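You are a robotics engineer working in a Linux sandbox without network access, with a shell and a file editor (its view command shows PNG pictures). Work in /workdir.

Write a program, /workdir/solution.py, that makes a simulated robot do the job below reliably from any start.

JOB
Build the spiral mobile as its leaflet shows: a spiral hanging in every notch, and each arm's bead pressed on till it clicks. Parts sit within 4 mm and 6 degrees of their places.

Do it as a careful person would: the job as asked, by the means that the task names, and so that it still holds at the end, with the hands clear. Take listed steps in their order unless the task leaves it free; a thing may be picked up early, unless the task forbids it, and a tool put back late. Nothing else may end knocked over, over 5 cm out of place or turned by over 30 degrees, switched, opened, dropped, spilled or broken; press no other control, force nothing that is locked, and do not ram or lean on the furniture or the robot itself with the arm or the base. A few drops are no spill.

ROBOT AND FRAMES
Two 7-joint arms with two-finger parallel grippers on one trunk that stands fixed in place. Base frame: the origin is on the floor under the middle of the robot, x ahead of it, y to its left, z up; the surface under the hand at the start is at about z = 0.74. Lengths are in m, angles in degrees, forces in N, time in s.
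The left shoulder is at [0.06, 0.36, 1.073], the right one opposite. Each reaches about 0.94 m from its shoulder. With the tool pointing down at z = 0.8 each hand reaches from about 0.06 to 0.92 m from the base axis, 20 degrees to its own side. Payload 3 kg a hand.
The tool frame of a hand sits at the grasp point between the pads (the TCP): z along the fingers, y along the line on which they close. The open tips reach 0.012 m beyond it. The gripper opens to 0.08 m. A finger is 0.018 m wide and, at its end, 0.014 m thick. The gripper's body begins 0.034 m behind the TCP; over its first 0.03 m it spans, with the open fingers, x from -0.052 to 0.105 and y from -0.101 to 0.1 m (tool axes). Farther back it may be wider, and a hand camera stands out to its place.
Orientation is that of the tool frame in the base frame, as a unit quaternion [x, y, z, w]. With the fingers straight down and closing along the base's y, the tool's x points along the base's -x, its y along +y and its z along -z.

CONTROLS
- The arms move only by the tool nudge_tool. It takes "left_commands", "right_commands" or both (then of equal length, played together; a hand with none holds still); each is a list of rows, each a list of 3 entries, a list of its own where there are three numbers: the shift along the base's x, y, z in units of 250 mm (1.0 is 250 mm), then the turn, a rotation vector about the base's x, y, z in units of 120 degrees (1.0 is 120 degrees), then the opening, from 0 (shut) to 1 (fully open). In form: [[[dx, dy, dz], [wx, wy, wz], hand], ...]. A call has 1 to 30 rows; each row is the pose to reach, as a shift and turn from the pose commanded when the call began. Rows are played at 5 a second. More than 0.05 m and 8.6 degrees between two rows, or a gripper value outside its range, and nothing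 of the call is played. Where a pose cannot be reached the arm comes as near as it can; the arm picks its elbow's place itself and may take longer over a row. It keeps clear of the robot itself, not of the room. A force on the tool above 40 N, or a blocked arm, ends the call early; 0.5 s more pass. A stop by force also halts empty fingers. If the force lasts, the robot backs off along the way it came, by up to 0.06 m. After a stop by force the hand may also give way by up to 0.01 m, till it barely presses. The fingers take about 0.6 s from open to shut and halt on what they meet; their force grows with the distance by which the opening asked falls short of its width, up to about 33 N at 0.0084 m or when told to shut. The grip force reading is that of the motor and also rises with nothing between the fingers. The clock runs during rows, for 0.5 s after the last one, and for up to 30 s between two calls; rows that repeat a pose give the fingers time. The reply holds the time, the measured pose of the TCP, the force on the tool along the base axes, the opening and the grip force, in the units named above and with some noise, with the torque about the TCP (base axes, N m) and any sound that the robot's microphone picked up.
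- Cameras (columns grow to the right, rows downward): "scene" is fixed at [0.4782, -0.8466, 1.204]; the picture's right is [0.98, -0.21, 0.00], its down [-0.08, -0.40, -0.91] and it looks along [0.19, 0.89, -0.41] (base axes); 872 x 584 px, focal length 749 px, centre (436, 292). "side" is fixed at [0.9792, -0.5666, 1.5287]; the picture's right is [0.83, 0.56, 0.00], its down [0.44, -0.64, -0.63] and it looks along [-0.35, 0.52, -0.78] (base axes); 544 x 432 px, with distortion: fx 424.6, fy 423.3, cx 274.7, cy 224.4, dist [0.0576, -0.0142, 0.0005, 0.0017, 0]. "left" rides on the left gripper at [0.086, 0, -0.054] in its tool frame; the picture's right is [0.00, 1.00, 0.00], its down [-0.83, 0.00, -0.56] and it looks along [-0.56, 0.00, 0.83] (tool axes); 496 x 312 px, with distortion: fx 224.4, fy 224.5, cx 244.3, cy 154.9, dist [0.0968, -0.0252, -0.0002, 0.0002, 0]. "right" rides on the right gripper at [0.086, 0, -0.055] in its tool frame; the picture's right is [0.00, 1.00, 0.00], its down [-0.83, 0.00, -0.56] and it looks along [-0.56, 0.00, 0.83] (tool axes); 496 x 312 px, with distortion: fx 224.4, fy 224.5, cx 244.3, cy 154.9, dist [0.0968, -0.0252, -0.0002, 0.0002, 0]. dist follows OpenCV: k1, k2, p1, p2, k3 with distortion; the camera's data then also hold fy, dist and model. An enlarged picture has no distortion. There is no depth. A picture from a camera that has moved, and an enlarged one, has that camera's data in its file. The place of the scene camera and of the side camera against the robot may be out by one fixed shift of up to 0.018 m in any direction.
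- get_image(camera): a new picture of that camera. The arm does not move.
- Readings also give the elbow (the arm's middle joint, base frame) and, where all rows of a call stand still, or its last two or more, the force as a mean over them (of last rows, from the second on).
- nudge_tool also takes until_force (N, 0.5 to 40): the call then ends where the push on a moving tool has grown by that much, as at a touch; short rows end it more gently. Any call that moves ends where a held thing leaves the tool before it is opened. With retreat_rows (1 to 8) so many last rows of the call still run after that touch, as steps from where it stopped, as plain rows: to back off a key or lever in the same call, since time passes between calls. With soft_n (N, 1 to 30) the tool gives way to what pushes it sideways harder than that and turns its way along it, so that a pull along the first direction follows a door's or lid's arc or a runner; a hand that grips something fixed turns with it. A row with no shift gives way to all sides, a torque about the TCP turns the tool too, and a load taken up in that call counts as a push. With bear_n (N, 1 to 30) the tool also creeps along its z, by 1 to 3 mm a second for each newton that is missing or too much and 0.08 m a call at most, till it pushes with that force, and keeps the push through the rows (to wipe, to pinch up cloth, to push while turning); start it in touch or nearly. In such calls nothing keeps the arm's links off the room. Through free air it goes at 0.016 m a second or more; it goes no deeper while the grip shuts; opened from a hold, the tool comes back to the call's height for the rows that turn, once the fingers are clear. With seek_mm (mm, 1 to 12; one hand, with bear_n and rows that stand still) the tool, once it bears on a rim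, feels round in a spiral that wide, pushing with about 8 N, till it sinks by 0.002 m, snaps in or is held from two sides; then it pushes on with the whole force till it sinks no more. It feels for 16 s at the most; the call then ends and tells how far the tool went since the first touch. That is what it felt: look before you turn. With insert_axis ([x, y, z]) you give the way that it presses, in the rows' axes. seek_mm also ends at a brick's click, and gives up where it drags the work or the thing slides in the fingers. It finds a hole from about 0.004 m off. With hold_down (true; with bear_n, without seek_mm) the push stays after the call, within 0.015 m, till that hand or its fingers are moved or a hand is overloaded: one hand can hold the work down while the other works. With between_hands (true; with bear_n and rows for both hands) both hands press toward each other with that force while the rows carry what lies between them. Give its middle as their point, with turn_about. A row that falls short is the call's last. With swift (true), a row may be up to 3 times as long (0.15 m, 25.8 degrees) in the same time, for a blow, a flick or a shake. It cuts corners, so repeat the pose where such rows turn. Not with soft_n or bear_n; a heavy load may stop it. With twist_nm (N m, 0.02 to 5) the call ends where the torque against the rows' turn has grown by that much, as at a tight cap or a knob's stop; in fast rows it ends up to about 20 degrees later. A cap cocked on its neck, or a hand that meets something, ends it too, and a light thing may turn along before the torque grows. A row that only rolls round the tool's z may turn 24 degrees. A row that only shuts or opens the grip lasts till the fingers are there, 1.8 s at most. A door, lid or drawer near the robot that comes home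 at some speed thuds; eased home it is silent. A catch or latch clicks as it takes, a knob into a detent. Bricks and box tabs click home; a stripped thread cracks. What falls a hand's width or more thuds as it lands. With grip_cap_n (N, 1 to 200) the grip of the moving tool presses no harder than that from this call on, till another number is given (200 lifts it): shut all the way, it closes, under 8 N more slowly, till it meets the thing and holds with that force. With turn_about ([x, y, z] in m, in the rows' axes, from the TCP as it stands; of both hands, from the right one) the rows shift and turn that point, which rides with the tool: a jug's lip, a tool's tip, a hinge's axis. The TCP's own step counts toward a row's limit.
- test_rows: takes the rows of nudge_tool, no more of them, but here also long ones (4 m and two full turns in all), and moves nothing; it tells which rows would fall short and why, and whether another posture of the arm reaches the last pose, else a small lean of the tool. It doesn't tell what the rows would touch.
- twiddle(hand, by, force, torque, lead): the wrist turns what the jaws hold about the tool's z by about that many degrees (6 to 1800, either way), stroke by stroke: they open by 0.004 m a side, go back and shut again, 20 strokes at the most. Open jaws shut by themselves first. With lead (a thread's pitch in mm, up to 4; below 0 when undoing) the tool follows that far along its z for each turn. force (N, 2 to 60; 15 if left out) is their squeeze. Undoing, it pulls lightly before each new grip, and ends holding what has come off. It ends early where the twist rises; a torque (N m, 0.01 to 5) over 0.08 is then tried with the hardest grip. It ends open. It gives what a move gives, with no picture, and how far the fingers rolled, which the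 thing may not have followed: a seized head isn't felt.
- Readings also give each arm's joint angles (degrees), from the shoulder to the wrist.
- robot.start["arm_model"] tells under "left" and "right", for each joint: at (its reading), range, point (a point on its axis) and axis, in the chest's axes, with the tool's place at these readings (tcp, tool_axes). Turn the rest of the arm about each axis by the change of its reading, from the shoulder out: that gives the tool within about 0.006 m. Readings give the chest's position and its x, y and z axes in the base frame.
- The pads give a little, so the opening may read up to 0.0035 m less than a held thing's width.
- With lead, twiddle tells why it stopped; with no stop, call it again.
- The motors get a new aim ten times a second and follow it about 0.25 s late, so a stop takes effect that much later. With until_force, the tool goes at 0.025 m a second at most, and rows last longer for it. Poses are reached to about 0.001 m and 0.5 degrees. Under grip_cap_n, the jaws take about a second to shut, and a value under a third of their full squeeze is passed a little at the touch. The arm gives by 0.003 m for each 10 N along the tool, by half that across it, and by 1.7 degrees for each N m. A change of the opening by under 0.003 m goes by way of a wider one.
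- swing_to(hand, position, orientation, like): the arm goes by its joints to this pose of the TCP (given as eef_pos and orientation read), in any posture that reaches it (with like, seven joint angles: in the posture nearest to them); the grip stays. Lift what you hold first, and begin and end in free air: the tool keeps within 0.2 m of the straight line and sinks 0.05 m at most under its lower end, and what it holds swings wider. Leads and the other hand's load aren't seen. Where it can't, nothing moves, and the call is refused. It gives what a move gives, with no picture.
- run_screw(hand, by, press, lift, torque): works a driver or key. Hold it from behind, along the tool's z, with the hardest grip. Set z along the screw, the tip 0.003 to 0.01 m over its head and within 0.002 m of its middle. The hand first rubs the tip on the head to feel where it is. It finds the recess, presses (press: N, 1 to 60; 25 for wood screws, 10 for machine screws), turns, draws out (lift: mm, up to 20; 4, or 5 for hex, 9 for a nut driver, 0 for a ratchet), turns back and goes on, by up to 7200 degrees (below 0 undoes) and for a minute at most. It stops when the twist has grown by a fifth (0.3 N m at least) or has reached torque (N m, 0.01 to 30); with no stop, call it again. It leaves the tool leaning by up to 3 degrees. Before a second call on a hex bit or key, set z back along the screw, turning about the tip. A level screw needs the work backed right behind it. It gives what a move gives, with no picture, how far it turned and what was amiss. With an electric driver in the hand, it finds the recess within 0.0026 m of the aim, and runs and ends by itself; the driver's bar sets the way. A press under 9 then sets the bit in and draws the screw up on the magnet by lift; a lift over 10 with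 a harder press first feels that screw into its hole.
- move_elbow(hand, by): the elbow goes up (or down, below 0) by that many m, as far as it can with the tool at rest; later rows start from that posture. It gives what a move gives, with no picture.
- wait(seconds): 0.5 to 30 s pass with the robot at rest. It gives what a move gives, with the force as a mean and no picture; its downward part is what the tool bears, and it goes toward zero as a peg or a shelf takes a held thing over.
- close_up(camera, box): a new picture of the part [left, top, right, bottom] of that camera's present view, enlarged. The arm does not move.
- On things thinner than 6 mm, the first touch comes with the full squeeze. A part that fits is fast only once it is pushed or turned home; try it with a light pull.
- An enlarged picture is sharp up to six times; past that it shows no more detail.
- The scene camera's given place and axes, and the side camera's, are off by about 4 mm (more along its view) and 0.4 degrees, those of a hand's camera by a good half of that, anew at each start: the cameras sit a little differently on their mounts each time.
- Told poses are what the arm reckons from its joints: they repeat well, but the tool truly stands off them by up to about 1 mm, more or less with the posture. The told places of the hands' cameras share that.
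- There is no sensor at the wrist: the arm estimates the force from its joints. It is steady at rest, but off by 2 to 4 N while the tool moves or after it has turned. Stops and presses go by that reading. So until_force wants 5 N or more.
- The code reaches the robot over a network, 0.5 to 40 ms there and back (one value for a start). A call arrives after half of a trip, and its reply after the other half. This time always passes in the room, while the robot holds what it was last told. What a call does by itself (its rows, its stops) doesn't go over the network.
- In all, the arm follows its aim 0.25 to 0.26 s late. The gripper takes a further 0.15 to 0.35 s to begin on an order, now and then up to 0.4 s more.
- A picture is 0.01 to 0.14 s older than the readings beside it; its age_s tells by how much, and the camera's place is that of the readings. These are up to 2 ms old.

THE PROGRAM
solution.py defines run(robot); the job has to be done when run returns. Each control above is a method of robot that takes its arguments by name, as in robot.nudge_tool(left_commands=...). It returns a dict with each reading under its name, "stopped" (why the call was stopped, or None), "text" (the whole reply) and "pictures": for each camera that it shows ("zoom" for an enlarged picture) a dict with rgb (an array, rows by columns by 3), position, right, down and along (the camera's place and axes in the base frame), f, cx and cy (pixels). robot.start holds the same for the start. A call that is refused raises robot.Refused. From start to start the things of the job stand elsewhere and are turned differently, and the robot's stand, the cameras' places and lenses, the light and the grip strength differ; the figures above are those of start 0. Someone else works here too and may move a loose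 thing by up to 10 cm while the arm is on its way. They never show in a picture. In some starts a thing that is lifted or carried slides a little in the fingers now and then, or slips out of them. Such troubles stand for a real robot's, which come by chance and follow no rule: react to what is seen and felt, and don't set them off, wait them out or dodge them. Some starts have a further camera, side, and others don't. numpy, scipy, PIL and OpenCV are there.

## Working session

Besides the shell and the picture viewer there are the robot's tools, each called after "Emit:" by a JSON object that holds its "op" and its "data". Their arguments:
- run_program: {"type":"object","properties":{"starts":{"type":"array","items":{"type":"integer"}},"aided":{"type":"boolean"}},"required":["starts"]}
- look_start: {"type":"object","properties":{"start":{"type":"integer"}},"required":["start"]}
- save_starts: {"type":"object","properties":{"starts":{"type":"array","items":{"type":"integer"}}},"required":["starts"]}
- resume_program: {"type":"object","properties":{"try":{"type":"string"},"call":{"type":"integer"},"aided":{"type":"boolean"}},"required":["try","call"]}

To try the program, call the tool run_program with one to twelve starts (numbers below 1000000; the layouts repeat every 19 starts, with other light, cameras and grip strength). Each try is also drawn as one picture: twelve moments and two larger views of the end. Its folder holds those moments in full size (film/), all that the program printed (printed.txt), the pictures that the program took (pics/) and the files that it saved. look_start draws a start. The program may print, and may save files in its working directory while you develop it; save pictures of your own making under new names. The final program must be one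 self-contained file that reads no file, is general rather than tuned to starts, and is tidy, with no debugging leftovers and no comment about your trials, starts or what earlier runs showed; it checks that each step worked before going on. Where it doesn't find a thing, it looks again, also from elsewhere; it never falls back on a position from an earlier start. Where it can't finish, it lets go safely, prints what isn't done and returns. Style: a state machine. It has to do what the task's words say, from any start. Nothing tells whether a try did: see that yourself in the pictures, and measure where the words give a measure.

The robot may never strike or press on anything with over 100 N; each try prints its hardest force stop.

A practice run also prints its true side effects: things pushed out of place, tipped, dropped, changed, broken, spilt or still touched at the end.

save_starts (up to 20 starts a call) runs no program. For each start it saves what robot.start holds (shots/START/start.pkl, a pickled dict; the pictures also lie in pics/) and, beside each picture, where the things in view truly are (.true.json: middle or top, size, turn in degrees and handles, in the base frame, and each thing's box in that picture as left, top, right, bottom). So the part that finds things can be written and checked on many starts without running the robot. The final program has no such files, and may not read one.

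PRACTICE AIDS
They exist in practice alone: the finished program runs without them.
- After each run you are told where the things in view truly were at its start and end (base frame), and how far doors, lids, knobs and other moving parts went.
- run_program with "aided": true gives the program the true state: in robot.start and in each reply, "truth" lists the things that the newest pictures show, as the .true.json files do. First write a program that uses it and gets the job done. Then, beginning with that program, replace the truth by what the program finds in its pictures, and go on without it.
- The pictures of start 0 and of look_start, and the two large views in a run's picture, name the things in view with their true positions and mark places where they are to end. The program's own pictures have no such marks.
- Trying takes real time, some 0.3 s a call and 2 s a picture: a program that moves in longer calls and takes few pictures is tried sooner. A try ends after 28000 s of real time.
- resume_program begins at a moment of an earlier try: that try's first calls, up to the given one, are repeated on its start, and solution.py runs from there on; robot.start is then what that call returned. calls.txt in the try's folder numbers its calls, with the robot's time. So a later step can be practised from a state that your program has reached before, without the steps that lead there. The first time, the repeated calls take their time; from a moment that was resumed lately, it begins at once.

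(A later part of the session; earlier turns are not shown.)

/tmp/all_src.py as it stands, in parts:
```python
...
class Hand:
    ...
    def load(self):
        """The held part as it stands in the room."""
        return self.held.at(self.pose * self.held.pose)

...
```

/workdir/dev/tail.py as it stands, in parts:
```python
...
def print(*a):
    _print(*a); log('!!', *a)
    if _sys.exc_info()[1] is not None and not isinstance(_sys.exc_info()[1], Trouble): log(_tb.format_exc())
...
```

```bash
cd /workdir && sed -n 1,300p src/i_steps.py
```

```text
# ---------------------------------------------------------------- the leaflet's steps

class State(Enum):
    SURVEY = "finding the parts"
    SEARCH = "finding a part again"
    CLEAR = "making room for the mobile"
    POST = "the post in the foot"
    HUB = "the hub on the post"
    ARMS = "the arms in the hub"
    INNER = "the inner spirals"
    OUTER = "the outer spirals"
    BEADS = "the beads"
    CHECK = "checking the arms"
    FINISH = "standing the mobile upright"
    DONE = "done"


# The arms in the order in which they come round in each step, so that the purple one ends in front.
ROUNDS = {State.ARMS: (0, 3, 2, 1), State.INNER: (0, 3, 2, 1), State.OUTER: (1, 0, 3, 2), State.BEADS: (2, 1, 0, 3)}
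MISSES = np.array([[0, 0], [0, 1], [0, -1], [1, 0], [-1, 0], [0, 2], [0, -2]])


def station_yaws(k):
    """The hub's yaw with arm k pointing at the robot, and after it others that leave more room at the sides."""
    return [180 - 90 * k + aside for aside in (0, -45, 45, -25, 25, -65, 65)]


def coloured(classes, colour, points):
    """The share of these points that has the colour, in the view that shows least of it."""
    return min(seen.share(seen.colour[colour], points) for seen in classes)


class Builder(Workshop):
    def __init__(self, robot):
        super().__init__(robot)
        self.upright, self.misses, self.sought = False, Counter(), set()
        self.clicked, self.unchecked, self.mended = set(), set(), set()

    def open_work(self):
        """For each state, what is left of it."""
        mobile = self.mobile
        if self.place is None:
            return {State.SURVEY: [None]}
        done = {State.ARMS: mobile.arms, State.BEADS: mobile.beads,
                State.INNER: {k for k, notch in mobile.spirals if notch == "inner"},
                State.OUTER: {k for k, notch in mobile.spirals if notch == "outer"}}
        busy = any(hand.held for hand in self.hands)
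        work = {State.SEARCH: [name for name in PARTS if self.missing(name) and name not in self.sought and not busy],
                State.CLEAR: [] if mobile.post or self.right.held else self.in_the_way(),
                State.POST: [None] * (mobile.post is None), State.HUB: [None] * (mobile.hub is None),
                **{state: [k for k in order if k not in done[state]] for state, order in ROUNDS.items()},
                State.CHECK: sorted(self.unchecked & mobile.beads), State.FINISH: [None] * (not self.upright)}
        return {state: left for state, left in work.items() if left}

    def in_the_way(self):
        return [thing for thing in self.world.things if thing.kind != "post"
                and (in_the_way(thing, self.mobile.foot.p, self.place) or not self.movable(thing))]

    def survey(self, _):
        world, uncalibrated = self.world, list(self.hands)
        for hand in self.hands:
            self.visit(hand, OUTLOOKS[0])
            hand.white = hand.white * table_colour(hand.look()) / 128
        for outlooks in (OUTLOOKS[:4], OUTLOOKS[4:7], OUTLOOKS[7:]):
            for hand in self.hands:
                self.park(self.other(hand))
                for outlook in outlooks:
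                    self.visit(hand, outlook)
                    if hand in uncalibrated and hand.calibrate():
                        uncalibrated.remove(hand)
                    self.observe(hand, mapping=True)
            if world.foot() and world.leaflet and all(len(world.named(name)) >= count for name, count in PARTS.items()):
                break
        self.park(self.right)
        if world.foot() is None:
            raise Trouble("the foot is not to be seen")
        self.plan()

    def plan(self):
        world = self.world
        world.mobile = Mobile(world.foot())
        world.rack = [Thing("rack", arm.pose) for arm in world.named("arm") if not on_table(arm)]
        world.floor.finish(world.things, world.mobile.foot, world.leaflet)
        self.place = choose_place(self.right.chain, world.floor, world.things, world.mobile.foot, world.leaflet)

    def recover(self, name):
        """A part that isn't found now is looked for again when its turn comes."""
        self.search(name)
        if self.missing(name):
            self.sought.add(name)

    def clear(self, thing):
        if not self.free(thing, anyhow):
            raise Trouble(f"the {thing.name} can't be moved")

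    def look_down_on(self, point, far):
        """Brings the right hand's camera over a point, as straight above it as the arm can."""
        hand = self.right
        self.park(self.left)
        bearing = azimuth_of(point - hand.chain.shoulder)
        for aside, tilt in product((0, -20, 20), (34, 22, 10)):
            R = lean(bearing + aside, tilt, True)
            goal = Pose(point - R @ hand.camera(Z * far), R)
            q = hand.chain.posture(goal)
            if q is not None and hand.clearance(q, self.world.obstacles()) > 0.02:
                return self.travel(hand, goal, q)
        raise Trouble("the right hand can't look down there")

    def view_socket(self):
        hand, mobile = self.right, self.mobile
        hand.grip(OPEN)
        for _ in range(3):
            self.look_down_on(mobile.foot.p, 0.19)
            view = self.look(hand, mobile.foot.p, 0.025)
            foot, support = fit_pose(socket_outline, mobile.foot, (0.002, 0.002, 0.003), (0, 0, 6), [view])
            if support > 0.7:
                mobile.foot = flat(view.on_level(view.project(foot.p), mobile.foot.p[2]), foot.yaw)
                return
            for foot in find_feet(Classes(self.look(hand))):
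                mobile.foot = foot.pose
        raise Trouble("the foot isn't where it was seen")

    def view_post(self):
        """Finds the standing post, and with it the foot."""
        hand, mobile = self.right, self.mobile
        hand.grip(OPEN)
        for aside in ((-0.08, 0, 0), (0, -0.08, 0), (0, 0.08, 0)):
            self.look_down_on(mobile.foot.p + aside, 0.36)
            posts = find_standing_posts(Classes(self.look(hand)))
            near = [post for post in posts if norm(post.pose.p - mobile.post.p) < 0.15]
            if near:
                return mobile.stand(max(near, key=lambda post: post.merit).pose)
        mobile.post = None
        raise Trouble("the post doesn't stand in the foot")

    def drawn(self, tool, spin, share=1.0):
        """Where a tool that grips the post is once the foot has gone that share of its way, turning by spin."""
        foot = self.mobile.foot.p
        return flat(foot + (self.place - foot) * share, spin * share) * tool.shifted(-foot)

    def way_in(self, post):
        """The best way round to seat the held post and then draw the foot to its place by a low grip."""
        chain, mobile, world, ways = self.right.chain, self.mobile, self.world, []
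        others = [thing for thing in world.things + [world.leaflet] if thing and thing.kind != "post"]
        obstacles = np.vstack([body_of(others), TRUNK])

        def is_clear(path):
            return all(hand_gap(pose, 0.045, obstacles) > 0.008 for pose in path)

        for quarter in range(4):
            seat = mobile.seat_of_post() * flat((0, 0, 0), 90 * quarter)
            tool = seat * post.pose.inverse()
            if hand_gap(tool, 0.045, obstacles) < 0.008 or chain.posture(tool.shifted(Z * 0.06), tool) is None:
                continue
            for spin in (0, 30, -30, 60, -60):
                lows = (Pose([*tool.p[:2], height], tool.R) for height in TABLE + np.arange(0.08, 0.13, 0.005))
                paths = ([tool] + [self.drawn(low, spin, share) for share in np.linspace(0, 1, 6)] for low in lows)
                paths = (path + [path[-1].shifted(-path[-1].R[:, 2] * 0.06)] for path in paths)
                path = next(filter(is_clear, paths), None)
                q = path and chain.posture(tool.shifted(Z * 0.06), *path)
                if q is not None and links_gap(chain.links(q)[1], obstacles) > 0.05:
                    height = path[1].p[2]
                    merit = min(chain.margin(q), 25) - 1000 * max(height, TABLE + 0.095) - abs(spin) / 4
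                    ways.append((merit, seat, q, height, spin))
                    break
        return max(ways, key=lambda way: way[0])[1:] if ways else None

    def lower_home(self, hand, tool, depth, slack):
        """Lowers the held part by its joint's depth to this pose of the tool, feeling for the way in if it must."""
        hand.go(tool.shifted(Z * (depth + 0.004 + slack)))
        hand.step(-Z * (depth + 0.008 + 2 * slack), pace=0.003, touch=8)
        if hand.pose.p[2] > tool.p[2] + 0.003:
            hand.seek(-Z, 12, 4)
        if abs(hand.pose.p[2] - tool.p[2]) > slack:
            raise Trouble(f"the {hand.held.name} doesn't go home")

    def set_post(self, _):
        hand, mobile = self.right, self.mobile
        if not hand.held:
            self.view_socket()
        self.fetch(hand, "post", accept=self.way_in)
        way = self.way_in(hand.held)
        if way is None:
            raise Trouble("the hand can't bring the post to the socket")
        seat, q, height, spin = way
        self.travel(hand, (seat * hand.held.pose.inverse()).shifted(Z * 0.06), q)
        self.inspect(hand)
        try:
            with suppress(Slip):
                self.lower_home(hand, seat * hand.held.pose.inverse(), SOCKET_DEPTH, 0.01)
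        except Trouble:
            hand.step(Z * 0.05, pace=0.01)
            raise
        hand.grip(0.035)
        mobile.post = mobile.seat_of_post()
        try:
            self.draw_foot(hand, height, spin)
        finally:
            hand.grip(0.045)
            hand.step(-hand.pose.R[:, 2] * 0.06, pace=0.012)

    def draw_foot(self, hand, height, spin):
        """Grips the seated post low down, so that the foot doesn't tip, and draws it to the mobile's place."""
        way = self.place - self.mobile.foot.p
        if norm(way) > 0.005:
            hand.go(Pose([*hand.pose.p[:2], height], hand.pose.R), touch=8)
            hand.grip(0)
            start = hand.pose
            try:
                hand.step(self.drawn(start, spin).p - start.p + unit(way) * 0.005, Z * spin, pace=0.005)
                hand.step(-unit(way) * 0.005, pace=0.002)
            finally:
                post = hand.pose * start.inverse() * self.mobile.post
                self.mobile.stand(flat([*post.p[:2], self.mobile.post.p[2]], post.yaw))

    def set_hub(self, _):
        hand, mobile = self.right, self.mobile
        if not hand.held:
            self.view_post()
        self.fetch(hand, "hub")
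        ways = []
        for quarter in range(4):
            tool = mobile.seat_of_hub() * flat((0, 0, 0), 90 * quarter) * hand.held.pose.inverse()
            q = hand.chain.posture(tool.shifted(Z * 0.06), tool.shifted(Z * 0.05 - heading(tool.yaw) * 0.05), tool)
            if q is not None:
                ways.append((abs(q[6]), tool, q))
        if not ways:
            raise Trouble("the hand can't bring the hub to the post")
        _, tool, q = min(ways, key=lambda way: way[0])
        self.travel(hand, tool.shifted(Z * 0.06), q)
        views = []
        for side in (1, -1):
            hand.go(tool.shifted(Z * 0.05 - heading(tool.yaw) * 0.045 + heading(tool.yaw + 90) * side * 0.03))
            views.append(self.look(hand, mobile.post(SIGNS * POST / 2), 0.015))
        post, support = fit_pose(standing_post_outline, mobile.post, (0.004, 0.004, 0.0006), (2, 2, 5), views,
                                 pivot=mobile.foot)
        if support < 0.4:
            raise Trouble("the post isn't where it was seen")
        mobile.stand(post)
        hand.go(tool.shifted(Z * 0.05))
        self.inspect(hand)
        seat = flat(mobile.seat_of_hub().p, hand.load.pose.yaw + wrap(post.yaw - hand.load.pose.yaw, 90))
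        tool = seat * hand.held.pose.inverse()
        with suppress(Slip), self.leaving(hand, tool.shifted(Z * 0.08)):
            self.lower_home(hand, tool, HUB_DEPTH, 0.004)
            hand.grip(0.072)
        mobile.hub = flat(seat.p, wrap(seat.yaw + 90, 90) - 90 - 90 * ROUNDS[State.ARMS][0])
        try:
            self.view_hub(hand)
        except Trouble:
            mobile.hub = None
            raise

    def watch_hub(self):
        """The hub's pose, as the left hand's camera sees it from the front."""
        hand, hub = self.left, self.mobile.hub
        R = lean(azimuth_of(hub.p - hand.chain.shoulder), 20)
        goal = Pose(hub.p - R @ hand.camera(Z * 0.36), R)
        if norm(goal.p - hand.pose.p) > 0.04:
            self.travel(hand, goal)
        seen = self.fit_hub([self.look(hand, hub(SIGNS * HUB / 2), 0.02)], (0.006, 0.006, 0.0003), (2, 2, 2))
        if seen is None:
            raise Trouble("the hub can't be watched")
        return seen

    def fit_arm(self, k):
        hand, mobile = self.right, self.mobile
        self.fetch(hand, "arm", [facing - 90 * k for facing in (-90, -120, -60, -150, 180)])
        tool = mobile.seat_of_arm(k) * hand.held.pose.inverse()
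        inward = heading(mobile.arm(k).yaw)
        above = tool.shifted(Z * 0.07 - inward * 0.02)
        q = hand.chain.posture(above, tool.shifted(-inward * 0.03), tool.shifted(inward * 0.01))
        self.travel(hand, above, q)
        views = []
        for side in (1, -1):
            hand.go(above.shifted(np.cross(Z, inward) * side * 0.045))
            views.append(self.look(hand, mobile.hub(SIGNS * HUB / 2), 0.012))
        hub = self.fit_hub(views, (0.004, 0.004, 0.001), (2, 2, 3))
        if hub is None:
            raise Trouble("the hub isn't where it was seen")
        mobile.settle(hub)
        hand.go(above)
        self.inspect(hand)
        with suppress(Slip):
            self.insert_arm(k)
        hand.grip(0.024)
        mobile.arms.add(k)
        mobile.settle(hub)
        hand.step(Z * 0.07, pace=0.012)
        self.seat_arm(k)

    def insert_arm(self, k):
        """The post gives way too easily for a miss to be felt, so the left hand's camera watches the hub."""
        hand = self.right
        seat = self.mobile.seat_of_arm(k) * self.correction("arm")
        home, inward = seat * hand.held.pose.inverse(), seat.R[:, 0]

        def at(depth):
            return home.shifted(inward * (depth - BORE_DEPTH))
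```

```bash
cd /workdir && sed -n 300,600p src/i_steps.py
```

```text
        def pushed():
            return (self.watch_hub().p - unpushed.p) @ inward

        hand.go(at(-0.009).shifted(Z * 0.01))
        hand.go(at(-0.004))
        unpushed = self.watch_hub()
        try:
            hand.go(at(0.006), pace=0.002, touch=10)
            if pushed() > 0.003:
                hand.wiggle(inward, 0.0018)
            if pushed() > 0.004 or hand.go(at(BORE_DEPTH + 0.001), pace=0.002, touch=10) or pushed() > 0.009:
                self.misses["arm"] += 1
                raise Trouble("the arm doesn't go into the hub")
        except Trouble:
            hand.go(at(-0.025), pace=0.003)
            raise

    def correction(self, kind):
        """The shift across its way in with which a part is tried; one that has worked is kept."""
        return Pose(np.r_[0, MISSES[self.misses[kind] % len(MISSES)] * 0.001])

    def seat_arm(self, k):
        """Looks whether arm k is right in; if not, pushes it home by its pin, with the side of a finger."""
        hand, mobile = self.right, self.mobile
        stands = [hand.pose.shifted(heading(mobile.arm(k).yaw + 90) * aside) for aside in (0.04, -0.04)]
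        for _ in range(5):
            stand = stands[0]
            hand.go(stand)
            self.view_hub(hand)
            try:
                arm = self.view_arm(hand, k, [stand])[0]
            except Trouble:
                stands.pop(0)
                if stands:
                    continue
                mobile.arms.remove(k)
                raise
            inward = heading(arm.yaw)
            short = (mobile.arm(k).p - arm.p) @ inward
            if short < 0.002:
                return
            touching = Pose(arm.p - stand.R @ [-0.009, hand.aim / 2 + 0.007, 0.002], stand.R)
            above = touching.shifted(Z * 0.05 - inward * 0.008)
            hand.go(above)
            with self.leaving(hand, above):
                hand.go(touching.shifted(-inward * 0.008))
                hand.go(touching.shifted(inward * (short + 0.002)), pace=0.002, touch=8)
                hand.go(touching.shifted(-inward * 0.005), pace=0.003)

    def view_arm(self, hand, k, stands):
        """Measures arm k from these poses of the hand. Gives its pose, and the views."""
        mobile, views = self.mobile, []
        for stand in stands:
            hand.go(stand)
            views.append(self.look(hand, mobile.arm(k)(corners((0, 0.093), (0,), (0, -0.018))), 0.014))
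        parts = [part for part in mobile.parts() if part.kind in ("spiral", "bead")]
        guess = mobile.arm(k)
        arm, support = fit_pose(lambda eye: arm_outline(eye, ARM_LEN - BORE_DEPTH - 0.003), guess,
                                (0.005, 0.004, 0.002), (0, 3, 4), views, body_of(parts), guess * Pose(X * 0.1))
        if support < 0.4:
            raise Trouble("an arm isn't where it should be")
        return arm, views

    def stands(self, k):
        """The left hand's pose before the tip of arm k, and those to the left and right that it looks from."""
        arm = self.mobile.arm(k)
        R, inward = lean(arm.yaw, 90, True), heading(arm.yaw)
        return [Pose(arm.p - inward * back + np.cross(Z, inward) * side - Z * 0.01, R)
                for back, side in ((0.065, 0), (0.045, 0.06), (0.045, -0.06))]

    def come_to_arm(self, k):
        """Brings the left hand, level, before arm k; measures the arm, and what the hand holds."""
        hand = self.left
        front, *sides = self.stands(k)
        self.travel(hand, sides[0], hand.chain.posture(*sides, front, front.shifted(front.R[:, 2] * 0.14 - Z * 0.045)))
        if hand.held and hand.held.kind == "spiral":
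            self.inspect(hand)
        arm = self.view_arm(hand, k, sides)[0]
        if hand.held:
            hand.go(front)
            self.inspect(hand)
        return arm

    def find_ring(self, arm, views, notch, colour):
        """The spiral that was hung toward this notch, wherever on the arm it has ended; None if there is none."""
        classes, best, best_merit = [Classes(view) for view in views], None, 1.15
        for aside in (0, -1, 1, -2, 2, -3, -4, -5, -6, -7):
            along = NOTCH[notch] + 0.008 * aside
            if along > 0 and best_merit < 1.35:
                guess = hanging(arm, along)
                ring, support = fit_pose(ring_outline, guess, (0.001, 0.001, 0.005), (10, 4, 2), views,
                                         carried(arm, BODIES["arm"]), guess * Pose(X * RING_R))
                coil = ring(corners(-COIL_FROM - np.arange(0.002, 0.012, 0.002), np.linspace(-0.006, 0.006, 5), (0,)))
                merit = support + coloured(classes, colour, coil) - 0.2 * (aside != 0)
                if merit > best_merit:
                    best, best_merit = Thing("spiral", ring, colour), merit
        return best

    def thread(self, arm, notch, first):
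        """Leads the held spiral's ring along the arm from the first place on, and leaves it in the notch."""
        hand = self.left
        level, upright = Pose(R=lean(arm.yaw, 90, True)), Pose(R=hanging(arm, 0).R @ hand.held.pose.R.T)
        R, ring = level.toward(upright, min(1, 20 / (norm(turn_of(upright.R @ level.R.T)) + 1e-6))).R, hand.held

        def ring_at(along, drop=0.0):
            return Pose(arm(X * along) - Z * drop - R @ ring.pose.p, R)

        with suppress(Slip), self.leaving(hand, ring_at(-0.05, 0.004), 0.046):
            for along in first:
                hand.go(ring_at(along), pace=0.015)
            if hand.go(ring_at(NOTCH[notch]), pace=0.008, touch=8):
                raise Trouble(f"the ring of the {ring.name} caught on the arm")
            hand.go(ring_at(NOTCH[notch], 0.008), pace=0.002)
            hand.grip(0.046)

    def true_up(self, k, notch, measured=None):
        """Sees that the spiral hangs straight in its notch; if it doesn't, takes it once more and sets it there."""
        hand, colour = self.left, COLOURS[k] if notch == "outer" else "orange"
        front, *sides = self.stands(k)
        for tries_left in (2, 1, 0):
            arm, views = measured or self.view_arm(hand, k, sides)
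            spiral, measured = self.find_ring(arm, views, notch, colour), None
            hand.go(front)
            if spiral is None:
                self.mobile.spirals.discard((k, notch))
                raise Trouble(f"the {colour} spiral doesn't hang on its arm")
            along = arm.inverse()(spiral.pose(X * RING_R))[0]
            twist = wrap(azimuth_of(spiral.pose.R[:, 2]) - arm.yaw, 180)
            if abs(along - NOTCH[notch]) < 0.002 and abs(twist) < 6 or not tries_left:
                return
            tool = Pose(spiral.pose(-X * 0.045), turn(Z * np.clip(twist, -12, 12) / 2) @ front.R)
            hand.grip(0.046)
            hand.go(tool.shifted(-front.R[:, 2] * (along + 0.05)))
            hand.go(tool, pace=0.01)
            hand.grip(0, SQUEEZE["spiral"][0])
            hand.held = spiral.at(hand.pose.inverse() * spiral.pose)
            self.thread(arm, notch, [along])

    def hang(self, k, notch, name):
        self.fetch(self.left, name, station_yaws(k))
        self.turn_to(station_yaws(k)[0])
        self.park(self.right)
        self.thread(self.come_to_arm(k), notch, (-0.035, -0.012))
        self.mobile.spirals.add((k, notch))
        self.true_up(k, notch)

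    def hang_inner(self, k):
        self.hang(k, "inner", "orange spiral")

    def hang_outer(self, k):
        self.hang(k, "outer", f"{COLOURS[k]} spiral")

    @contextmanager
    def holding_hub(self, k):
        """Turns arm k to the front, where the right hand holds the hub against presses along it."""
        self.turn_to(station_yaws(k)[0])
        self.grip_hub(quarters=[k])
        try:
            yield
        finally:
            self.release_hub()

    def press_bead(self, k):
        hand, mobile = self.left, self.mobile
        self.fetch(hand, f"{COLOURS[k]} bead", station_yaws(k))
        with self.holding_hub(k):
            arm = self.come_to_arm(k)
            home = bead_seat(arm.shifted(Z * 0.0005) * self.correction("bead")) * hand.held.pose.inverse()
            inward, clicks = arm.R[:, 0], hand.link.clicks
            hand.go(home.shifted(-inward * 0.03))
            hand.go(home.shifted(-inward * (PIN_LEN + 0.003)))
            with suppress(Slip), self.leaving(hand, home.shifted(-inward * 0.06), 0.04):
                if self.press_on(home, inward):
                    hand.grip(0.04)
            if not hand.held:
                mobile.beads.add(k)
                self.unchecked.add(k)
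                if hand.link.clicks > clicks:
                    self.clicked.add(k)
                return self.true_arm(k)
        self.misses["bead"] += 1
        self.put_back(hand)
        raise Trouble(f"the {COLOURS[k]} bead missed its pin")

    def press_on(self, home, inward):
        """Presses the held bead against its pin till it clicks. Tells whether the pin has gone into it."""
        hand = self.left
        clicks, bead = hand.link.clicks, hand.held
        for overtravel in (0.009, 0.009, 0.012, 0.015):
            hand.press(home.p + inward * overtravel)
            if hand.link.clicks > clicks:
                break
            seen, support = hand.load.fitted(*SLID_PLAY[1], [hand.look(extent(hand.load), 0.012)], hand.pose)
            if support < 0.3 or norm(seen.p - home(bead.pose.p)) > 0.004:
                return False
            # The pin is in, but askew: a new grip lets the bead come straight.
            hand.grip(0.026)
            hand.grip(0)
            hand.held = bead
        return True

    def true_arm(self, k, crept=False):
        """With the hub held: presses the bead till it has clicked and the arm is home, and trues the outer spiral."""
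        hand, mobile = self.left, self.mobile
        front, *sides = self.stands(k)
        for overtravel in (0.006, 0.009, 0.012, None):
            arm, views = self.view_arm(hand, k, sides)
            bead = fit_bead(Thing("bead", bead_seat(arm), COLOURS[k]), (0.001, 0.001, 0.004), views)[0]
            hand.go(front)
            if coloured(map(Classes, views), COLOURS[k], bead(SIGNS * 0.004)) < 0.5:
                mobile.beads.discard(k)
                self.clicked.discard(k)
                raise Trouble(f"the {COLOURS[k]} bead isn't on its pin")
            inward, clicks = arm.R[:, 0], hand.link.clicks
            short = (bead_seat(mobile.arm(k)).p - bead.p) @ inward
            if k in self.clicked and short < 0.003 and not crept or overtravel is None:
                break
            crept = False
            touching = Pose(bead.p - inward * (BEAD_R + 0.012), front.R)
            hand.grip(0.002)
            with self.leaving(hand, touching.shifted(-inward * 0.04)):
                hand.go(touching.shifted(-inward * 0.006))
                hand.press(touching.p + inward * (max(short, 0) + overtravel))
            if hand.link.clicks > clicks:
                self.clicked.add(k)
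        self.unchecked.discard(k)
        self.true_up(k, "outer", (arm, views))

    def check_arm(self, k):
        with self.holding_hub(k):
            self.come_to_arm(k)
            self.true_arm(k, True)

    def finish(self, _):
        """Stands the mobile upright, and looks from above whether an arm has crept out of the hub."""
        hand, mobile = self.right, self.mobile
        self.turn_to(station_yaws(ROUNDS[State.BEADS][-1])[0])
        self.look_down_on(mobile.hub.p, 0.22)
        self.view_hub(hand)
        for k in set(range(4)) - self.mended:
            bead = Thing("bead", bead_seat(mobile.arm(k)), COLOURS[k])
            seen, support = fit_bead(bead, (0.0005, 0.004, 0.004), [self.look(hand, bead.pose.p, 0.025)])
            if support < 0.3 or (bead.pose.p - seen.p) @ mobile.arm(k).R[:, 0] > 0.0008:
                self.unchecked.add(k)
        self.mended |= self.unchecked
        self.upright = not self.unchecked

    def let_go(self):
        """Lays down whatever is held, and brings both hands to rest."""
        for hand in sorted(self.hands, key=lambda hand: 0 if self.place is None else norm(hand.pose.p - self.place)):
            for _ in range(3):
                try:
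                    if hand.held:
                        self.put_back(hand)
                    self.park(hand)
                    break
                except Exception as trouble:
                    print(f"While letting go: {trouble}.")

    def run(self):
        steps = {State.SURVEY: self.survey, State.SEARCH: self.recover, State.CLEAR: self.clear,
                 State.POST: self.set_post, State.HUB: self.set_hub, State.ARMS: self.fit_arm,
                 State.INNER: self.hang_inner, State.OUTER: self.hang_outer, State.BEADS: self.press_bead,
                 State.CHECK: self.check_arm, State.FINISH: self.finish}
        tries, failures = Counter(), 0
        while failures < 9:
            state, left = next(iter(self.open_work().items()), (State.DONE, None))
            stage = state, len(self.mobile.parts()) if self.mobile else 0
            tries[stage] += 1
            if state is State.DONE or tries[stage] > 25:
                break
            self.sought = set(filter(self.missing, self.sought))
            try:
                with suppress(Detour):
                    steps[state](left[0])
                failures = 0
            except Exception as trouble:
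                print(f"Trouble with {state.value}: {trouble}.")
                failures, self.shaken = failures + 1, True
                if failures % 3 == 0:
                    self.let_go()
        self.let_go()
        undone = [state.value for state in self.open_work() if state is not State.SEARCH]
        unheard = self.mobile.beads - self.clicked if self.mobile else ()
        undone += [f"the click of the {COLOURS[k]} bead" for k in unheard]
        print("Not done: " + "; ".join(undone) + "." if undone else "The mobile is built.")


def run(robot):
    Builder(robot).run()
```

```bash
cd /workdir && ls runs | tail -30 && cat dev/tail.py && cat dev/drops.py && python3 dev/drops.py 2>&1 | tail -50
```

```text
039_start60
039_start62
039_start63
039_start64
039_start66
039_start68
040_start68
041_start68
042_start69
042_start70
042_start71
042_start72
042_start73
042_start74
042_start75
042_start77
042_start80
042_start83
043_start79
043_start81
043_start82
043_start84
043_start85
043_start86
043_start87
043_start88
043_start89
043_start90
043_start91
043_start92


# ======================= dev logging (not part of the final program)
import time as _time, traceback as _tb, sys as _sys, os as _os, pickle as _pk
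np.set_printoptions(precision=4, suppress=True, linewidth=220)
_D = dict(n=0, pic=0, truth=[], t0=_time.time(), link=None)
def log(*a):
    with open('log.txt', 'a') as f: _print(*a, file=f)
_print = print
def print(*a):
    _print(*a); log('!!', *a)
    if _sys.exc_info()[1] is not None and not isinstance(_sys.exc_info()[1], Trouble): log(_tb.format_exc())
def _where():
    return '<'.join([f.name for f in _tb.extract_stack()[:-2] if f.name not in ('call','play','run','<module>','wrapped','__exit__','_call','_fit_pose','fit_bead','fitted','<listcomp>','<genexpr>','_checked','checked') and 'solution' in f.filename][::-1][:4])
_call0 = Link.call
def _call(self, control, **k):
    _D['link'] = self
    r = _call0(self, control, **k); _D['n'] += 1
    if r.get('truth'): _D['truth'] = r['truth']
    if control not in ('close_up', 'get_image'):
        h = k.get('hand') or ('left' if 'left_commands' in k else 'right')
        extra = [l for l in r['text'].split('\n') if l and not l.startswith(('left_','right_','time','chest','left joints','right joints','stops so','stopped in'))]
        log(f"[{_D['n']}] t={r['time']:.0f} {control[:5]} {h[0]} {_where()} p={r[h+'_eef_pos']} F={r[h+'_force']} o={r[h+'_opening']} q={[round(a) for a in r[h+'_joint angles']]} {(r['stopped'] or '')[:90]} {[e[:150] for e in extra] or ''}")
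    return r
Link.call = _call
_ck0 = Hand.checked
def _checked(self, *a):
    try: return _ck0(self, *a)
    except Slip as e: log('!! SLIP', e, _where(), self.pose.p); raise
Hand.checked = _checked
def _draw(view, rows):
    im = (np.clip(view.rgb / np.percentile(view.rgb, 99.5), 0, 1) ** 0.7 * 255).astype('u1')[..., ::-1].copy()
    for r, col in rows:
        for u in view.project(r[:, :3]): cv2.circle(im, tuple(int(a) for a in np.clip(u, -99, 2000) * 16), 13, col, -1, cv2.LINE_AA, 4)
    return im
_fit0 = fit_pose
def _fit_pose(outline, guess, shift, angle, views, hidden=None, pivot=None):
    pose, support = _fit0(outline, guess, shift, angle, views, hidden, pivot)
    w = _where()
    if 'find_' not in w.split('<')[0]:
        _D['pic'] += 1; ims = []
        for v in views:
            r = placed(outline, pose, pose)(np.zeros(6), v)
            keep = (r[:, 15] > 0) & v.shows(r[:, :3]) & ~screened(r[:, :3], v.pose.p, v.screens if hidden is None else np.vstack([v.screens, hidden]))
            ims.append(_draw(v, [(r[keep], (0, 255, 0))])[:312, :496])
        im = np.hstack([cv2.copyMakeBorder(i, 0, 312 - i.shape[0], 0, 496 - i.shape[1], 0) for i in ims])
        t = f"{_D['pic']} {w.split('<')[0]} {support:.2f}"
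        cv2.putText(im, t, (3, 13), 0, 0.5, (0, 0, 0), 3); cv2.putText(im, t, (3, 13), 0, 0.5, (0, 255, 255), 1)
        cv2.imwrite(f"f{_D['pic']:03d}.jpg", im, [1, 88])
        d = (pivot or guess).inverse(); a, b = d * guess, d * pose
        near = sorted(_D['truth'], key=lambda t: min(norm(np.array(t['centre']) - pose(o)) for o in ((0,0,0),(0.06,0,0),(-0.0565,0,0),(0,0,-.015))))[:1]
        tr = ''
        for t in near:
            k = t['name'].split()[-1]; mid = pose({'arm': (0.0605,0,0), 'spiral': (-0.0565,0,0), 'foot': (0,0,-.015)}.get(k, (0,0,0)))
            tr = f"| true {k} err={np.round((mid - t['centre']) * 1000, 1)} yaw={t['yaw']} tilt={t['tilt']}"
        log(f"   fit {_D['pic']} {w} sup={support:.2f} p={pose.p} yaw={pose.yaw:.1f} d={np.round((b.p - a.p) * 1000, 1)} r={np.round(turn_of(b.R @ a.R.T), 1)} {tr}")
        if _os.environ.get('KEEP') or KEEP: _pk.dump(dict(views=[dict(rgb=v.rgb.astype('f2'), p=v.pose.p, R=v.pose.R, f=v.f, c=v.centre, covered=v.covered, screens=v.screens) for v in views], guess=(guess.p, guess.R), pose=(pose.p, pose.R), pivot=pivot and (pivot.p, pivot.R), hidden=hidden, shift=shift, angle=angle, where=w, truth=_D['truth']), open(f"k{_D['pic']:03d}.pkl", 'wb'))
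    return pose, support
fit_pose = _fit_pose
_fb0 = fit_bead
def fit_bead(bead, shift, views, pivot=None):
    global _fit0
    r = _fb0(bead, shift, views, pivot); keep = _fit0; _fit0 = lambda *a: r
    try: return _fit_pose(bead.outline, bead.pose, shift, 0, views, None, pivot)
    finally: _fit0 = keep
KEEP = False
def _wrap(cls, name):
    f = getattr(cls, name)
    def wrapped(self, *a, **k):
        log(f"== {name} {[getattr(x, 'name', x) for x in a if not callable(x) and not isinstance(x, list)]} real={_time.time() - _D['t0']:.0f}")
        try: r = f(self, *a, **k)
        except Trouble as e:
            log('   trouble in', name, e); raise
        if name == 'survey':
            log('   place', self.place, 'foot', self.mobile.foot.p, self.mobile.foot.yaw, 'leaflet', self.world.leaflet and self.world.leaflet.pose.p)
            for t in self.world.things: log('     ', t.name, t.middle, round(t.pose.yaw), round(t.merit, 2))
            for h in self.hands: log('   mount', h.mount.p * 1000, turn_of(h.mount.R), h.white)
            _pk.dump(dict(things=[(t.kind, t.pose.p, t.pose.R, t.colour, t.merit) for t in self.world.things], foot=(self.mobile.foot.p, self.mobile.foot.R), leaflet=self.world.leaflet and (self.world.leaflet.pose.p, self.world.leaflet.pose.R), bare=self.world.floor.bare, place=self.place), open('world.pkl', 'wb'))
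        if name == 'find_ring':
            log('   ring off', r and f"{(a[0].inverse()(r.pose(X * RING_R))[0] - NOTCH[a[2]]) * 1000:.1f}/{wrap(azimuth_of(r.pose.R[:, 2]) - a[0].yaw, 180):.0f}")
        if name == 'press_bead' and SIDE_VIEW: _side(self, self.mobile.arm(a[0])(X * 0.03), 'bead')
        if name in ('press_bead', 'hang_outer', 'hang_inner', 'check_arm') and _D['truth']: _state(self, name)
        if name == STOP_AFTER: raise SystemExit
        return r
    setattr(cls, name, wrapped)
STOP_AFTER = None; SIDE_VIEW = False
def _state(self, name):
    self.left.link.call('get_image', camera='scene'); T = _D['truth']
    hub = [t for t in T if 'hub' in t['name']]
    if not hub: return
    c = np.array(hub[0]['centre']); out = []
    for a in sorted([t for t in T if t['name'].endswith('arm') and t['centre'][2] > 0.9], key=lambda t: wrap(azimuth_of(t['centre'] - c) + 225) ):
        d = np.array(a['centre']) - c; u = heading(azimuth_of(d))
        rs = sorted([((np.array(t['centre']) - c) @ u, wrap(t['yaw'] - a['yaw'], 180)) for t in T if 'spiral' in t['name'] and t['centre'][2] > 0.8 and unit((t['centre'] - c) * [1, 1, 0]) @ u > 0.9])
        out.append(f"az{azimuth_of(d):.0f} r{d @ u * 1000:.0f} " + ' '.join(f'{r * 1000:.0f}/{y:+.0f}' for r, y in rs))
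    log('   STATE', name, ' | '.join(out))
def _side(self, p, text):
    link = self.left.link; c = link.robot.start['pictures']['scene']; v = View(c, camera_of(c)); u = v.project(np.array(p)); w, h = v.size / 12
    im = link.call('close_up', camera='scene', box=[float(x) for x in (u[0] - w, u[1] - h, u[0] + w, u[1] + h)])['pictures']['zoom']['rgb'][..., ::-1].copy()
    cv2.putText(im, text, (3, 25), 0, 0.9, (0, 0, 255), 2); cv2.imwrite(f"side{_D['pic']:03d}.jpg", im)
for _n in ('survey', 'clear', 'set_post', 'set_hub', 'fit_arm', 'hang_inner', 'hang_outer', 'press_bead', 'finish', 'turn_to', 'seat_arm', 'relay', 'take', 'put_back', 'find_ring', 'let_go', 'roll', 'drag', 'search', 'true_arm', 'check_arm', 'thread'): _wrap(Builder, _n)
def _pack(v): return dict(rgb=v.rgb.astype('f2'), p=v.pose.p, R=v.pose.R, f=v.f, c=v.centre, covered=v.covered, screens=v.screens, tool=(v.tool.p, v.tool.R))
_ff0 = find_fallen
def find_fallen(views, part, possible):
    found = list(_ff0(views, part, possible)); _D['pic'] += 1
    ims = [_draw(v, [(placed(t.outline, t.pose, t.pose)(np.zeros(6), v)[::2], (0, 255, 0)) for t in found])[:312, :496] for v in views[:3]]
    im = np.hstack([cv2.copyMakeBorder(i, 0, 312 - i.shape[0], 0, 496 - i.shape[1], 0) for i in ims]); t = f"{_D['pic']} examine {part.name}"
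    cv2.putText(im, t, (3, 13), 0, 0.5, (0, 0, 0), 3); cv2.putText(im, t, (3, 13), 0, 0.5, (0, 255, 255), 1); cv2.imwrite(f"f{_D['pic']:03d}.jpg", im, [1, 88])
    _pk.dump(dict(views=[_pack(v) for v in views], truth=_D['truth'], name=part.name, at=views[0].on_level(views[0].size / 2, TABLE + .01)), open(f"ex{_D['pic']:03d}.pkl", 'wb'))
    out = []
    for t in found:
        tr = [x for x in _D['truth'] if x['name'].split()[-1] == part.kind and norm(t.middle - x['centre']) < 0.015]
        out.append(f"{np.round(t.middle, 3)} yaw={t.pose.yaw:.0f} askew={askew(t.kind, t.pose.R[2]):.0f}" + (f" roll={roll_of(t):.0f}" if t.kind == 'spiral' else '') + (f" err={np.round((t.middle - tr[0]['centre']) * 1000).astype(int)} tilt={tr[0]['tilt']}" if tr else ''))
    log(f"   EXAM {_D['pic']} {part.name} views={len(views)}:", ' | '.join(out))
    return found
_run0 = run
def run(robot):
    try: _run0(robot)
    except SystemExit: pass
    except Exception: log(_tb.format_exc()); _print(_tb.format_exc()[-600:])
    log('end real', round(_time.time() - _D['t0']), 'calls', _D['n'], 'cpu', round(_time.process_time()))
import glob,re,numpy as np
for d in sorted(glob.glob('/workdir/runs/0[2-9]*_start*')):
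    try: L=open(d+'/log.txt').read().split('\n')
    except Exception: continue
    for i,l in enumerate(L):
        m=re.match(r'!! SLIP the (\w+ bead) .*hand (\S+) \[(.*)\]',l)
        if not m: continue
        p=np.array(m[3].split(),float); f=None
        for k in L[i+1:]:
            e=re.match(r'   EXAM \d+ '+m[1]+r' views=\d: \[(.*?)\]',k)
            if e: f=np.array(e[1].split(),float); break
            if k.startswith('!! SLIP'): break
        q=re.search(r'q=(\[.*?\])',L[i-1])
        print(d[14:],m[1][:3],m[2][:28],p.round(3),'->',None if f is None else (f-p)[:2].round(3),q and q[1])
033_start22 blu step<press<press_on<_press_o [ 0.538 -0.048  0.933] -> [-0.048  0.567] [67, 29, -13, 126, -121, 74, -19]
034_start24 yel glide<cross_to<travel<travel [0.504 0.14  0.951] -> [-0.015 -0.034] [26, -2, 0, 145, 18, 26, -50]
036_start29 gre step<go<lay_down<put_back [ 0.619 -0.16   0.798] -> [0.002 0.   ] [41, 60, 3, 66, -4, 55, -135]
039_start66 gre step<go<lay_down<relay [ 0.481 -0.3    0.77 ] -> [-0.001  0.   ] [7, 21, 1, 149, 0, 11, -172]
039_start68 blu glide<cross_to<travel<travel [0.5  0.26 0.94] -> [ 0.113 -0.193] [11, -7, 1, 152, 25, 28, -70]
042_start69 pur step<go<come_to_arm<press_be [0.501 0.002 0.919] -> [-0.041  0.077] [61, 22, -6, 137, -121, 77, -16]
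042_start74 blu step<travel<travel<park [0.454 0.052 0.929] -> [-0.001  0.001] [31, 4, 7, 137, -1, 39, -171]
042_start75 blu swing_to<glide<cross_to<trav [0.512 0.246 0.924] -> [-0.043 -0.029] [37, 4, -6, 155, -118, 66, -15]
042_start75 pur glide<cross_to<travel<travel [0.529 0.148 0.941] -> [0.231 0.428] [28, 5, -4, 134, 0, 41, 25]
043_start85 gre glide<cross_to<travel<travel [0.461 0.18  0.94 ] -> [0.107 0.033] [30, -9, -6, 155, 21, 23, -55]
043_start87 pur step<go<leaving<take [ 0.521 -0.286  0.804] -> [ 0.011 -0.027] [53, 61, 2, 64, -1, 47, -5]
043_start87 pur glide<cross_to<travel<travel [0.503 0.01  0.982] -> None [39, 7, -2, 125, 8, 45, -59]
043_start91 gre glide<cross_to<travel<travel [0.455 0.46  1.082] -> None [-18, -16, 15, 134, -24, 79, -21]
```

```bash
cd /workdir && cat src/a_head.py | sed -n 1,113p && cat dev/fk.sh && wc -l dev/fake.py dev/fake_more.py
```

```text
"""Builds the spiral mobile.

The foot is used as a turntable: the right hand turns it by the hub, so that every arm is worked on
while it points at the robot. All places come from the hand cameras, which are first calibrated on
the robot's own finger pads.
"""
from collections import Counter, namedtuple
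from contextlib import contextmanager, suppress
from enum import Enum
from itertools import chain as chained, islice, product

import cv2
import numpy as np
from scipy import ndimage
from scipy.spatial import distance
from scipy.spatial.transform import Rotation

X, Y, Z = np.eye(3)
HANDS = ("left", "right")
SIDE = {"left": 1, "right": -1}

TABLE = 0.74

# Sizes of the parts (m).
FOOT_R, FOOT_H = 0.07, 0.03
SOCKET, SOCKET_DEPTH = 0.0184, 0.024
POST = np.array([0.018, 0.018, 0.178])
HUB = np.array([0.056, 0.056, 0.044])
HUB_DEPTH, BORE_UP, BORE_R, BORE_DEPTH = 0.020, 0.008, 0.0048, 0.018
ARM_LEN, ARM_R, ARM_LIES = 0.121, 0.004, 0.020
PIN_LEN, NOTCH_R, NOTCH_W = 0.009, 0.003, 0.008
NOTCH = {"outer": 0.030, "inner": 0.071}
RING_R, RING_TUBE = 0.01475, 0.00272
COIL_R, COIL_FROM, COIL_TO = 0.014, 0.030, 0.130
BEAD_R, BEAD_LIES = 0.010, 0.007

# The leaflet's outer spirals and beads, counter-clockwise from above.
COLOURS = ("green", "blue", "yellow", "purple")


# ---------------------------------------------------------------- geometry

def unit(v):
    v = np.asarray(v, float)
    return v / (np.linalg.norm(v, axis=-1, keepdims=True) + 1e-12)


def norm(v):
    return float(np.linalg.norm(v))


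def turn(vector):
    """Rotation matrix of a rotation vector in degrees."""
    return cv2.Rodrigues(np.radians(np.asarray(vector, float)))[0]


def turn_of(R):
    return np.degrees(Rotation.from_matrix(R).as_rotvec())


def heading(azimuth):
    return np.array([np.cos(np.radians(azimuth)), np.sin(np.radians(azimuth)), 0.0])


def azimuth_of(v):
    return float(np.degrees(np.arctan2(v[1], v[0])))


def wrap(angle, period=360):
    return (angle + period / 2) % period - period / 2


def lean(azimuth, tilt=0.0, camera_ahead=False):
    """Tool axes with the fingers swung by tilt from straight down toward azimuth."""
    down = np.diag([1.0, -1, -1]) if camera_ahead else np.diag([-1.0, 1, -1])
    return turn(Z * azimuth) @ turn(-Y * tilt) @ down


class Pose:
    """A place and axes; a * b chains them, a(points) carries points out of a's frame."""

    def __init__(self, p=(0, 0, 0), R=None):
        self.p = np.array(p, float)
        self.R = np.eye(3) if R is None else np.array(R, float)

    def __mul__(self, other):
        return Pose(self(other.p), self.R @ other.R)

    def __call__(self, points):
        return np.asarray(points, float) @ self.R.T + self.p

    def inverse(self):
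        return Pose(-self.R.T @ self.p, self.R.T)

    def shifted(self, shift):
        return Pose(self.p + shift, self.R)

    def stepped(self, x):
        """Moved by x[:3] and turned by x[3:6] degrees, both in its own axes."""
        return Pose(self(x[:3]), self.R @ turn(x[3:6]))

    def toward(self, other, share):
        return Pose(self.p + (other.p - self.p) * share, turn(turn_of(other.R @ self.R.T) * share) @ self.R)

    @property
    def yaw(self):
        return azimuth_of(self.R[:, 0])


def flat(p, yaw=0.0):
    return Pose(p, turn(Z * yaw))


#!/bin/bash
# fk.sh worlds... : two at a time
cd /workdir; export OMP_NUM_THREADS=1 OPENBLAS_NUM_THREADS=1; printf "%s\n" "$@" | xargs -P2 -I{} sh -c 'timeout ${T:-120} python3 dev/fake.py {} > /tmp/fk_{}.txt 2>&1 || echo " TIMEOUT" >> /tmp/fk_{}.txt'; for w in "$@"; do cut -c1-${C:-420} /tmp/fk_$w.txt; done
  124 dev/fake.py
   30 dev/fake_more.py
  154 total
```

```bash
cd /workdir && cat dev/mont.py | head -20; ls shots/0 shots/0/pics; python3 - <<'E'
import json,glob,collections
names=collections.defaultdict(list)
for s in range(19):
    for f in glob.glob(f'shots/{s}/pics/*scene.true.json'):
        T=json.load(open(f))
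        T=T if isinstance(T,list) else T.get('things',T)
        for t in T:
            names[t['name']].append((s,t))
for n,v in names.items(): print(n,len(v), v[0][1].get('size'))
E
```

```text
import sys, cv2, numpy as np
def mont(files, out, cols=2, scale=1.0, labels=True):
    ims=[cv2.imread(f) for f in files]
    ims=[cv2.resize(i,None,fx=scale,fy=scale,interpolation=cv2.INTER_AREA if scale<1 else cv2.INTER_CUBIC) for i in ims]
    h=max(i.shape[0] for i in ims); w=max(i.shape[1] for i in ims)
    rows=(len(ims)+cols-1)//cols
    M=np.zeros((rows*h,cols*w,3),np.uint8)
    for k,i in enumerate(ims):
        r,c=divmod(k,cols); M[r*h:r*h+i.shape[0],c*w:c*w+i.shape[1]]=i
        if labels: cv2.putText(M,files[k][-28:],(c*w+3,r*h+12),cv2.FONT_HERSHEY_SIMPLEX,0.4,(0,255,255),1)
    cv2.imwrite(out,M)
if __name__=='__main__':
    mont(sys.argv[4:],sys.argv[1],int(sys.argv[2]),float(sys.argv[3]))
shots/0:
pics
start.pkl

shots/0/pics:
000_left.json
000_left.png
000_left.true.json
000_right.json
000_right.png
000_right.true.json
000_scene.json
000_scene.png
000_scene.true.json
000_side.json
000_side.png
000_side.true.json
mobile foot 19 [0.14, 0.14, 0.03]
mobile post 19 [0.018, 0.018, 0.178]
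mobile hub 19 [0.056, 0.056, 0.044]
mobile arm 76 [0.008, 0.008, 0.121]
mobile spiral 152 [0.035, 0.028, 0.148]
end bead 19 [0.02, 0.02, 0.017]
```

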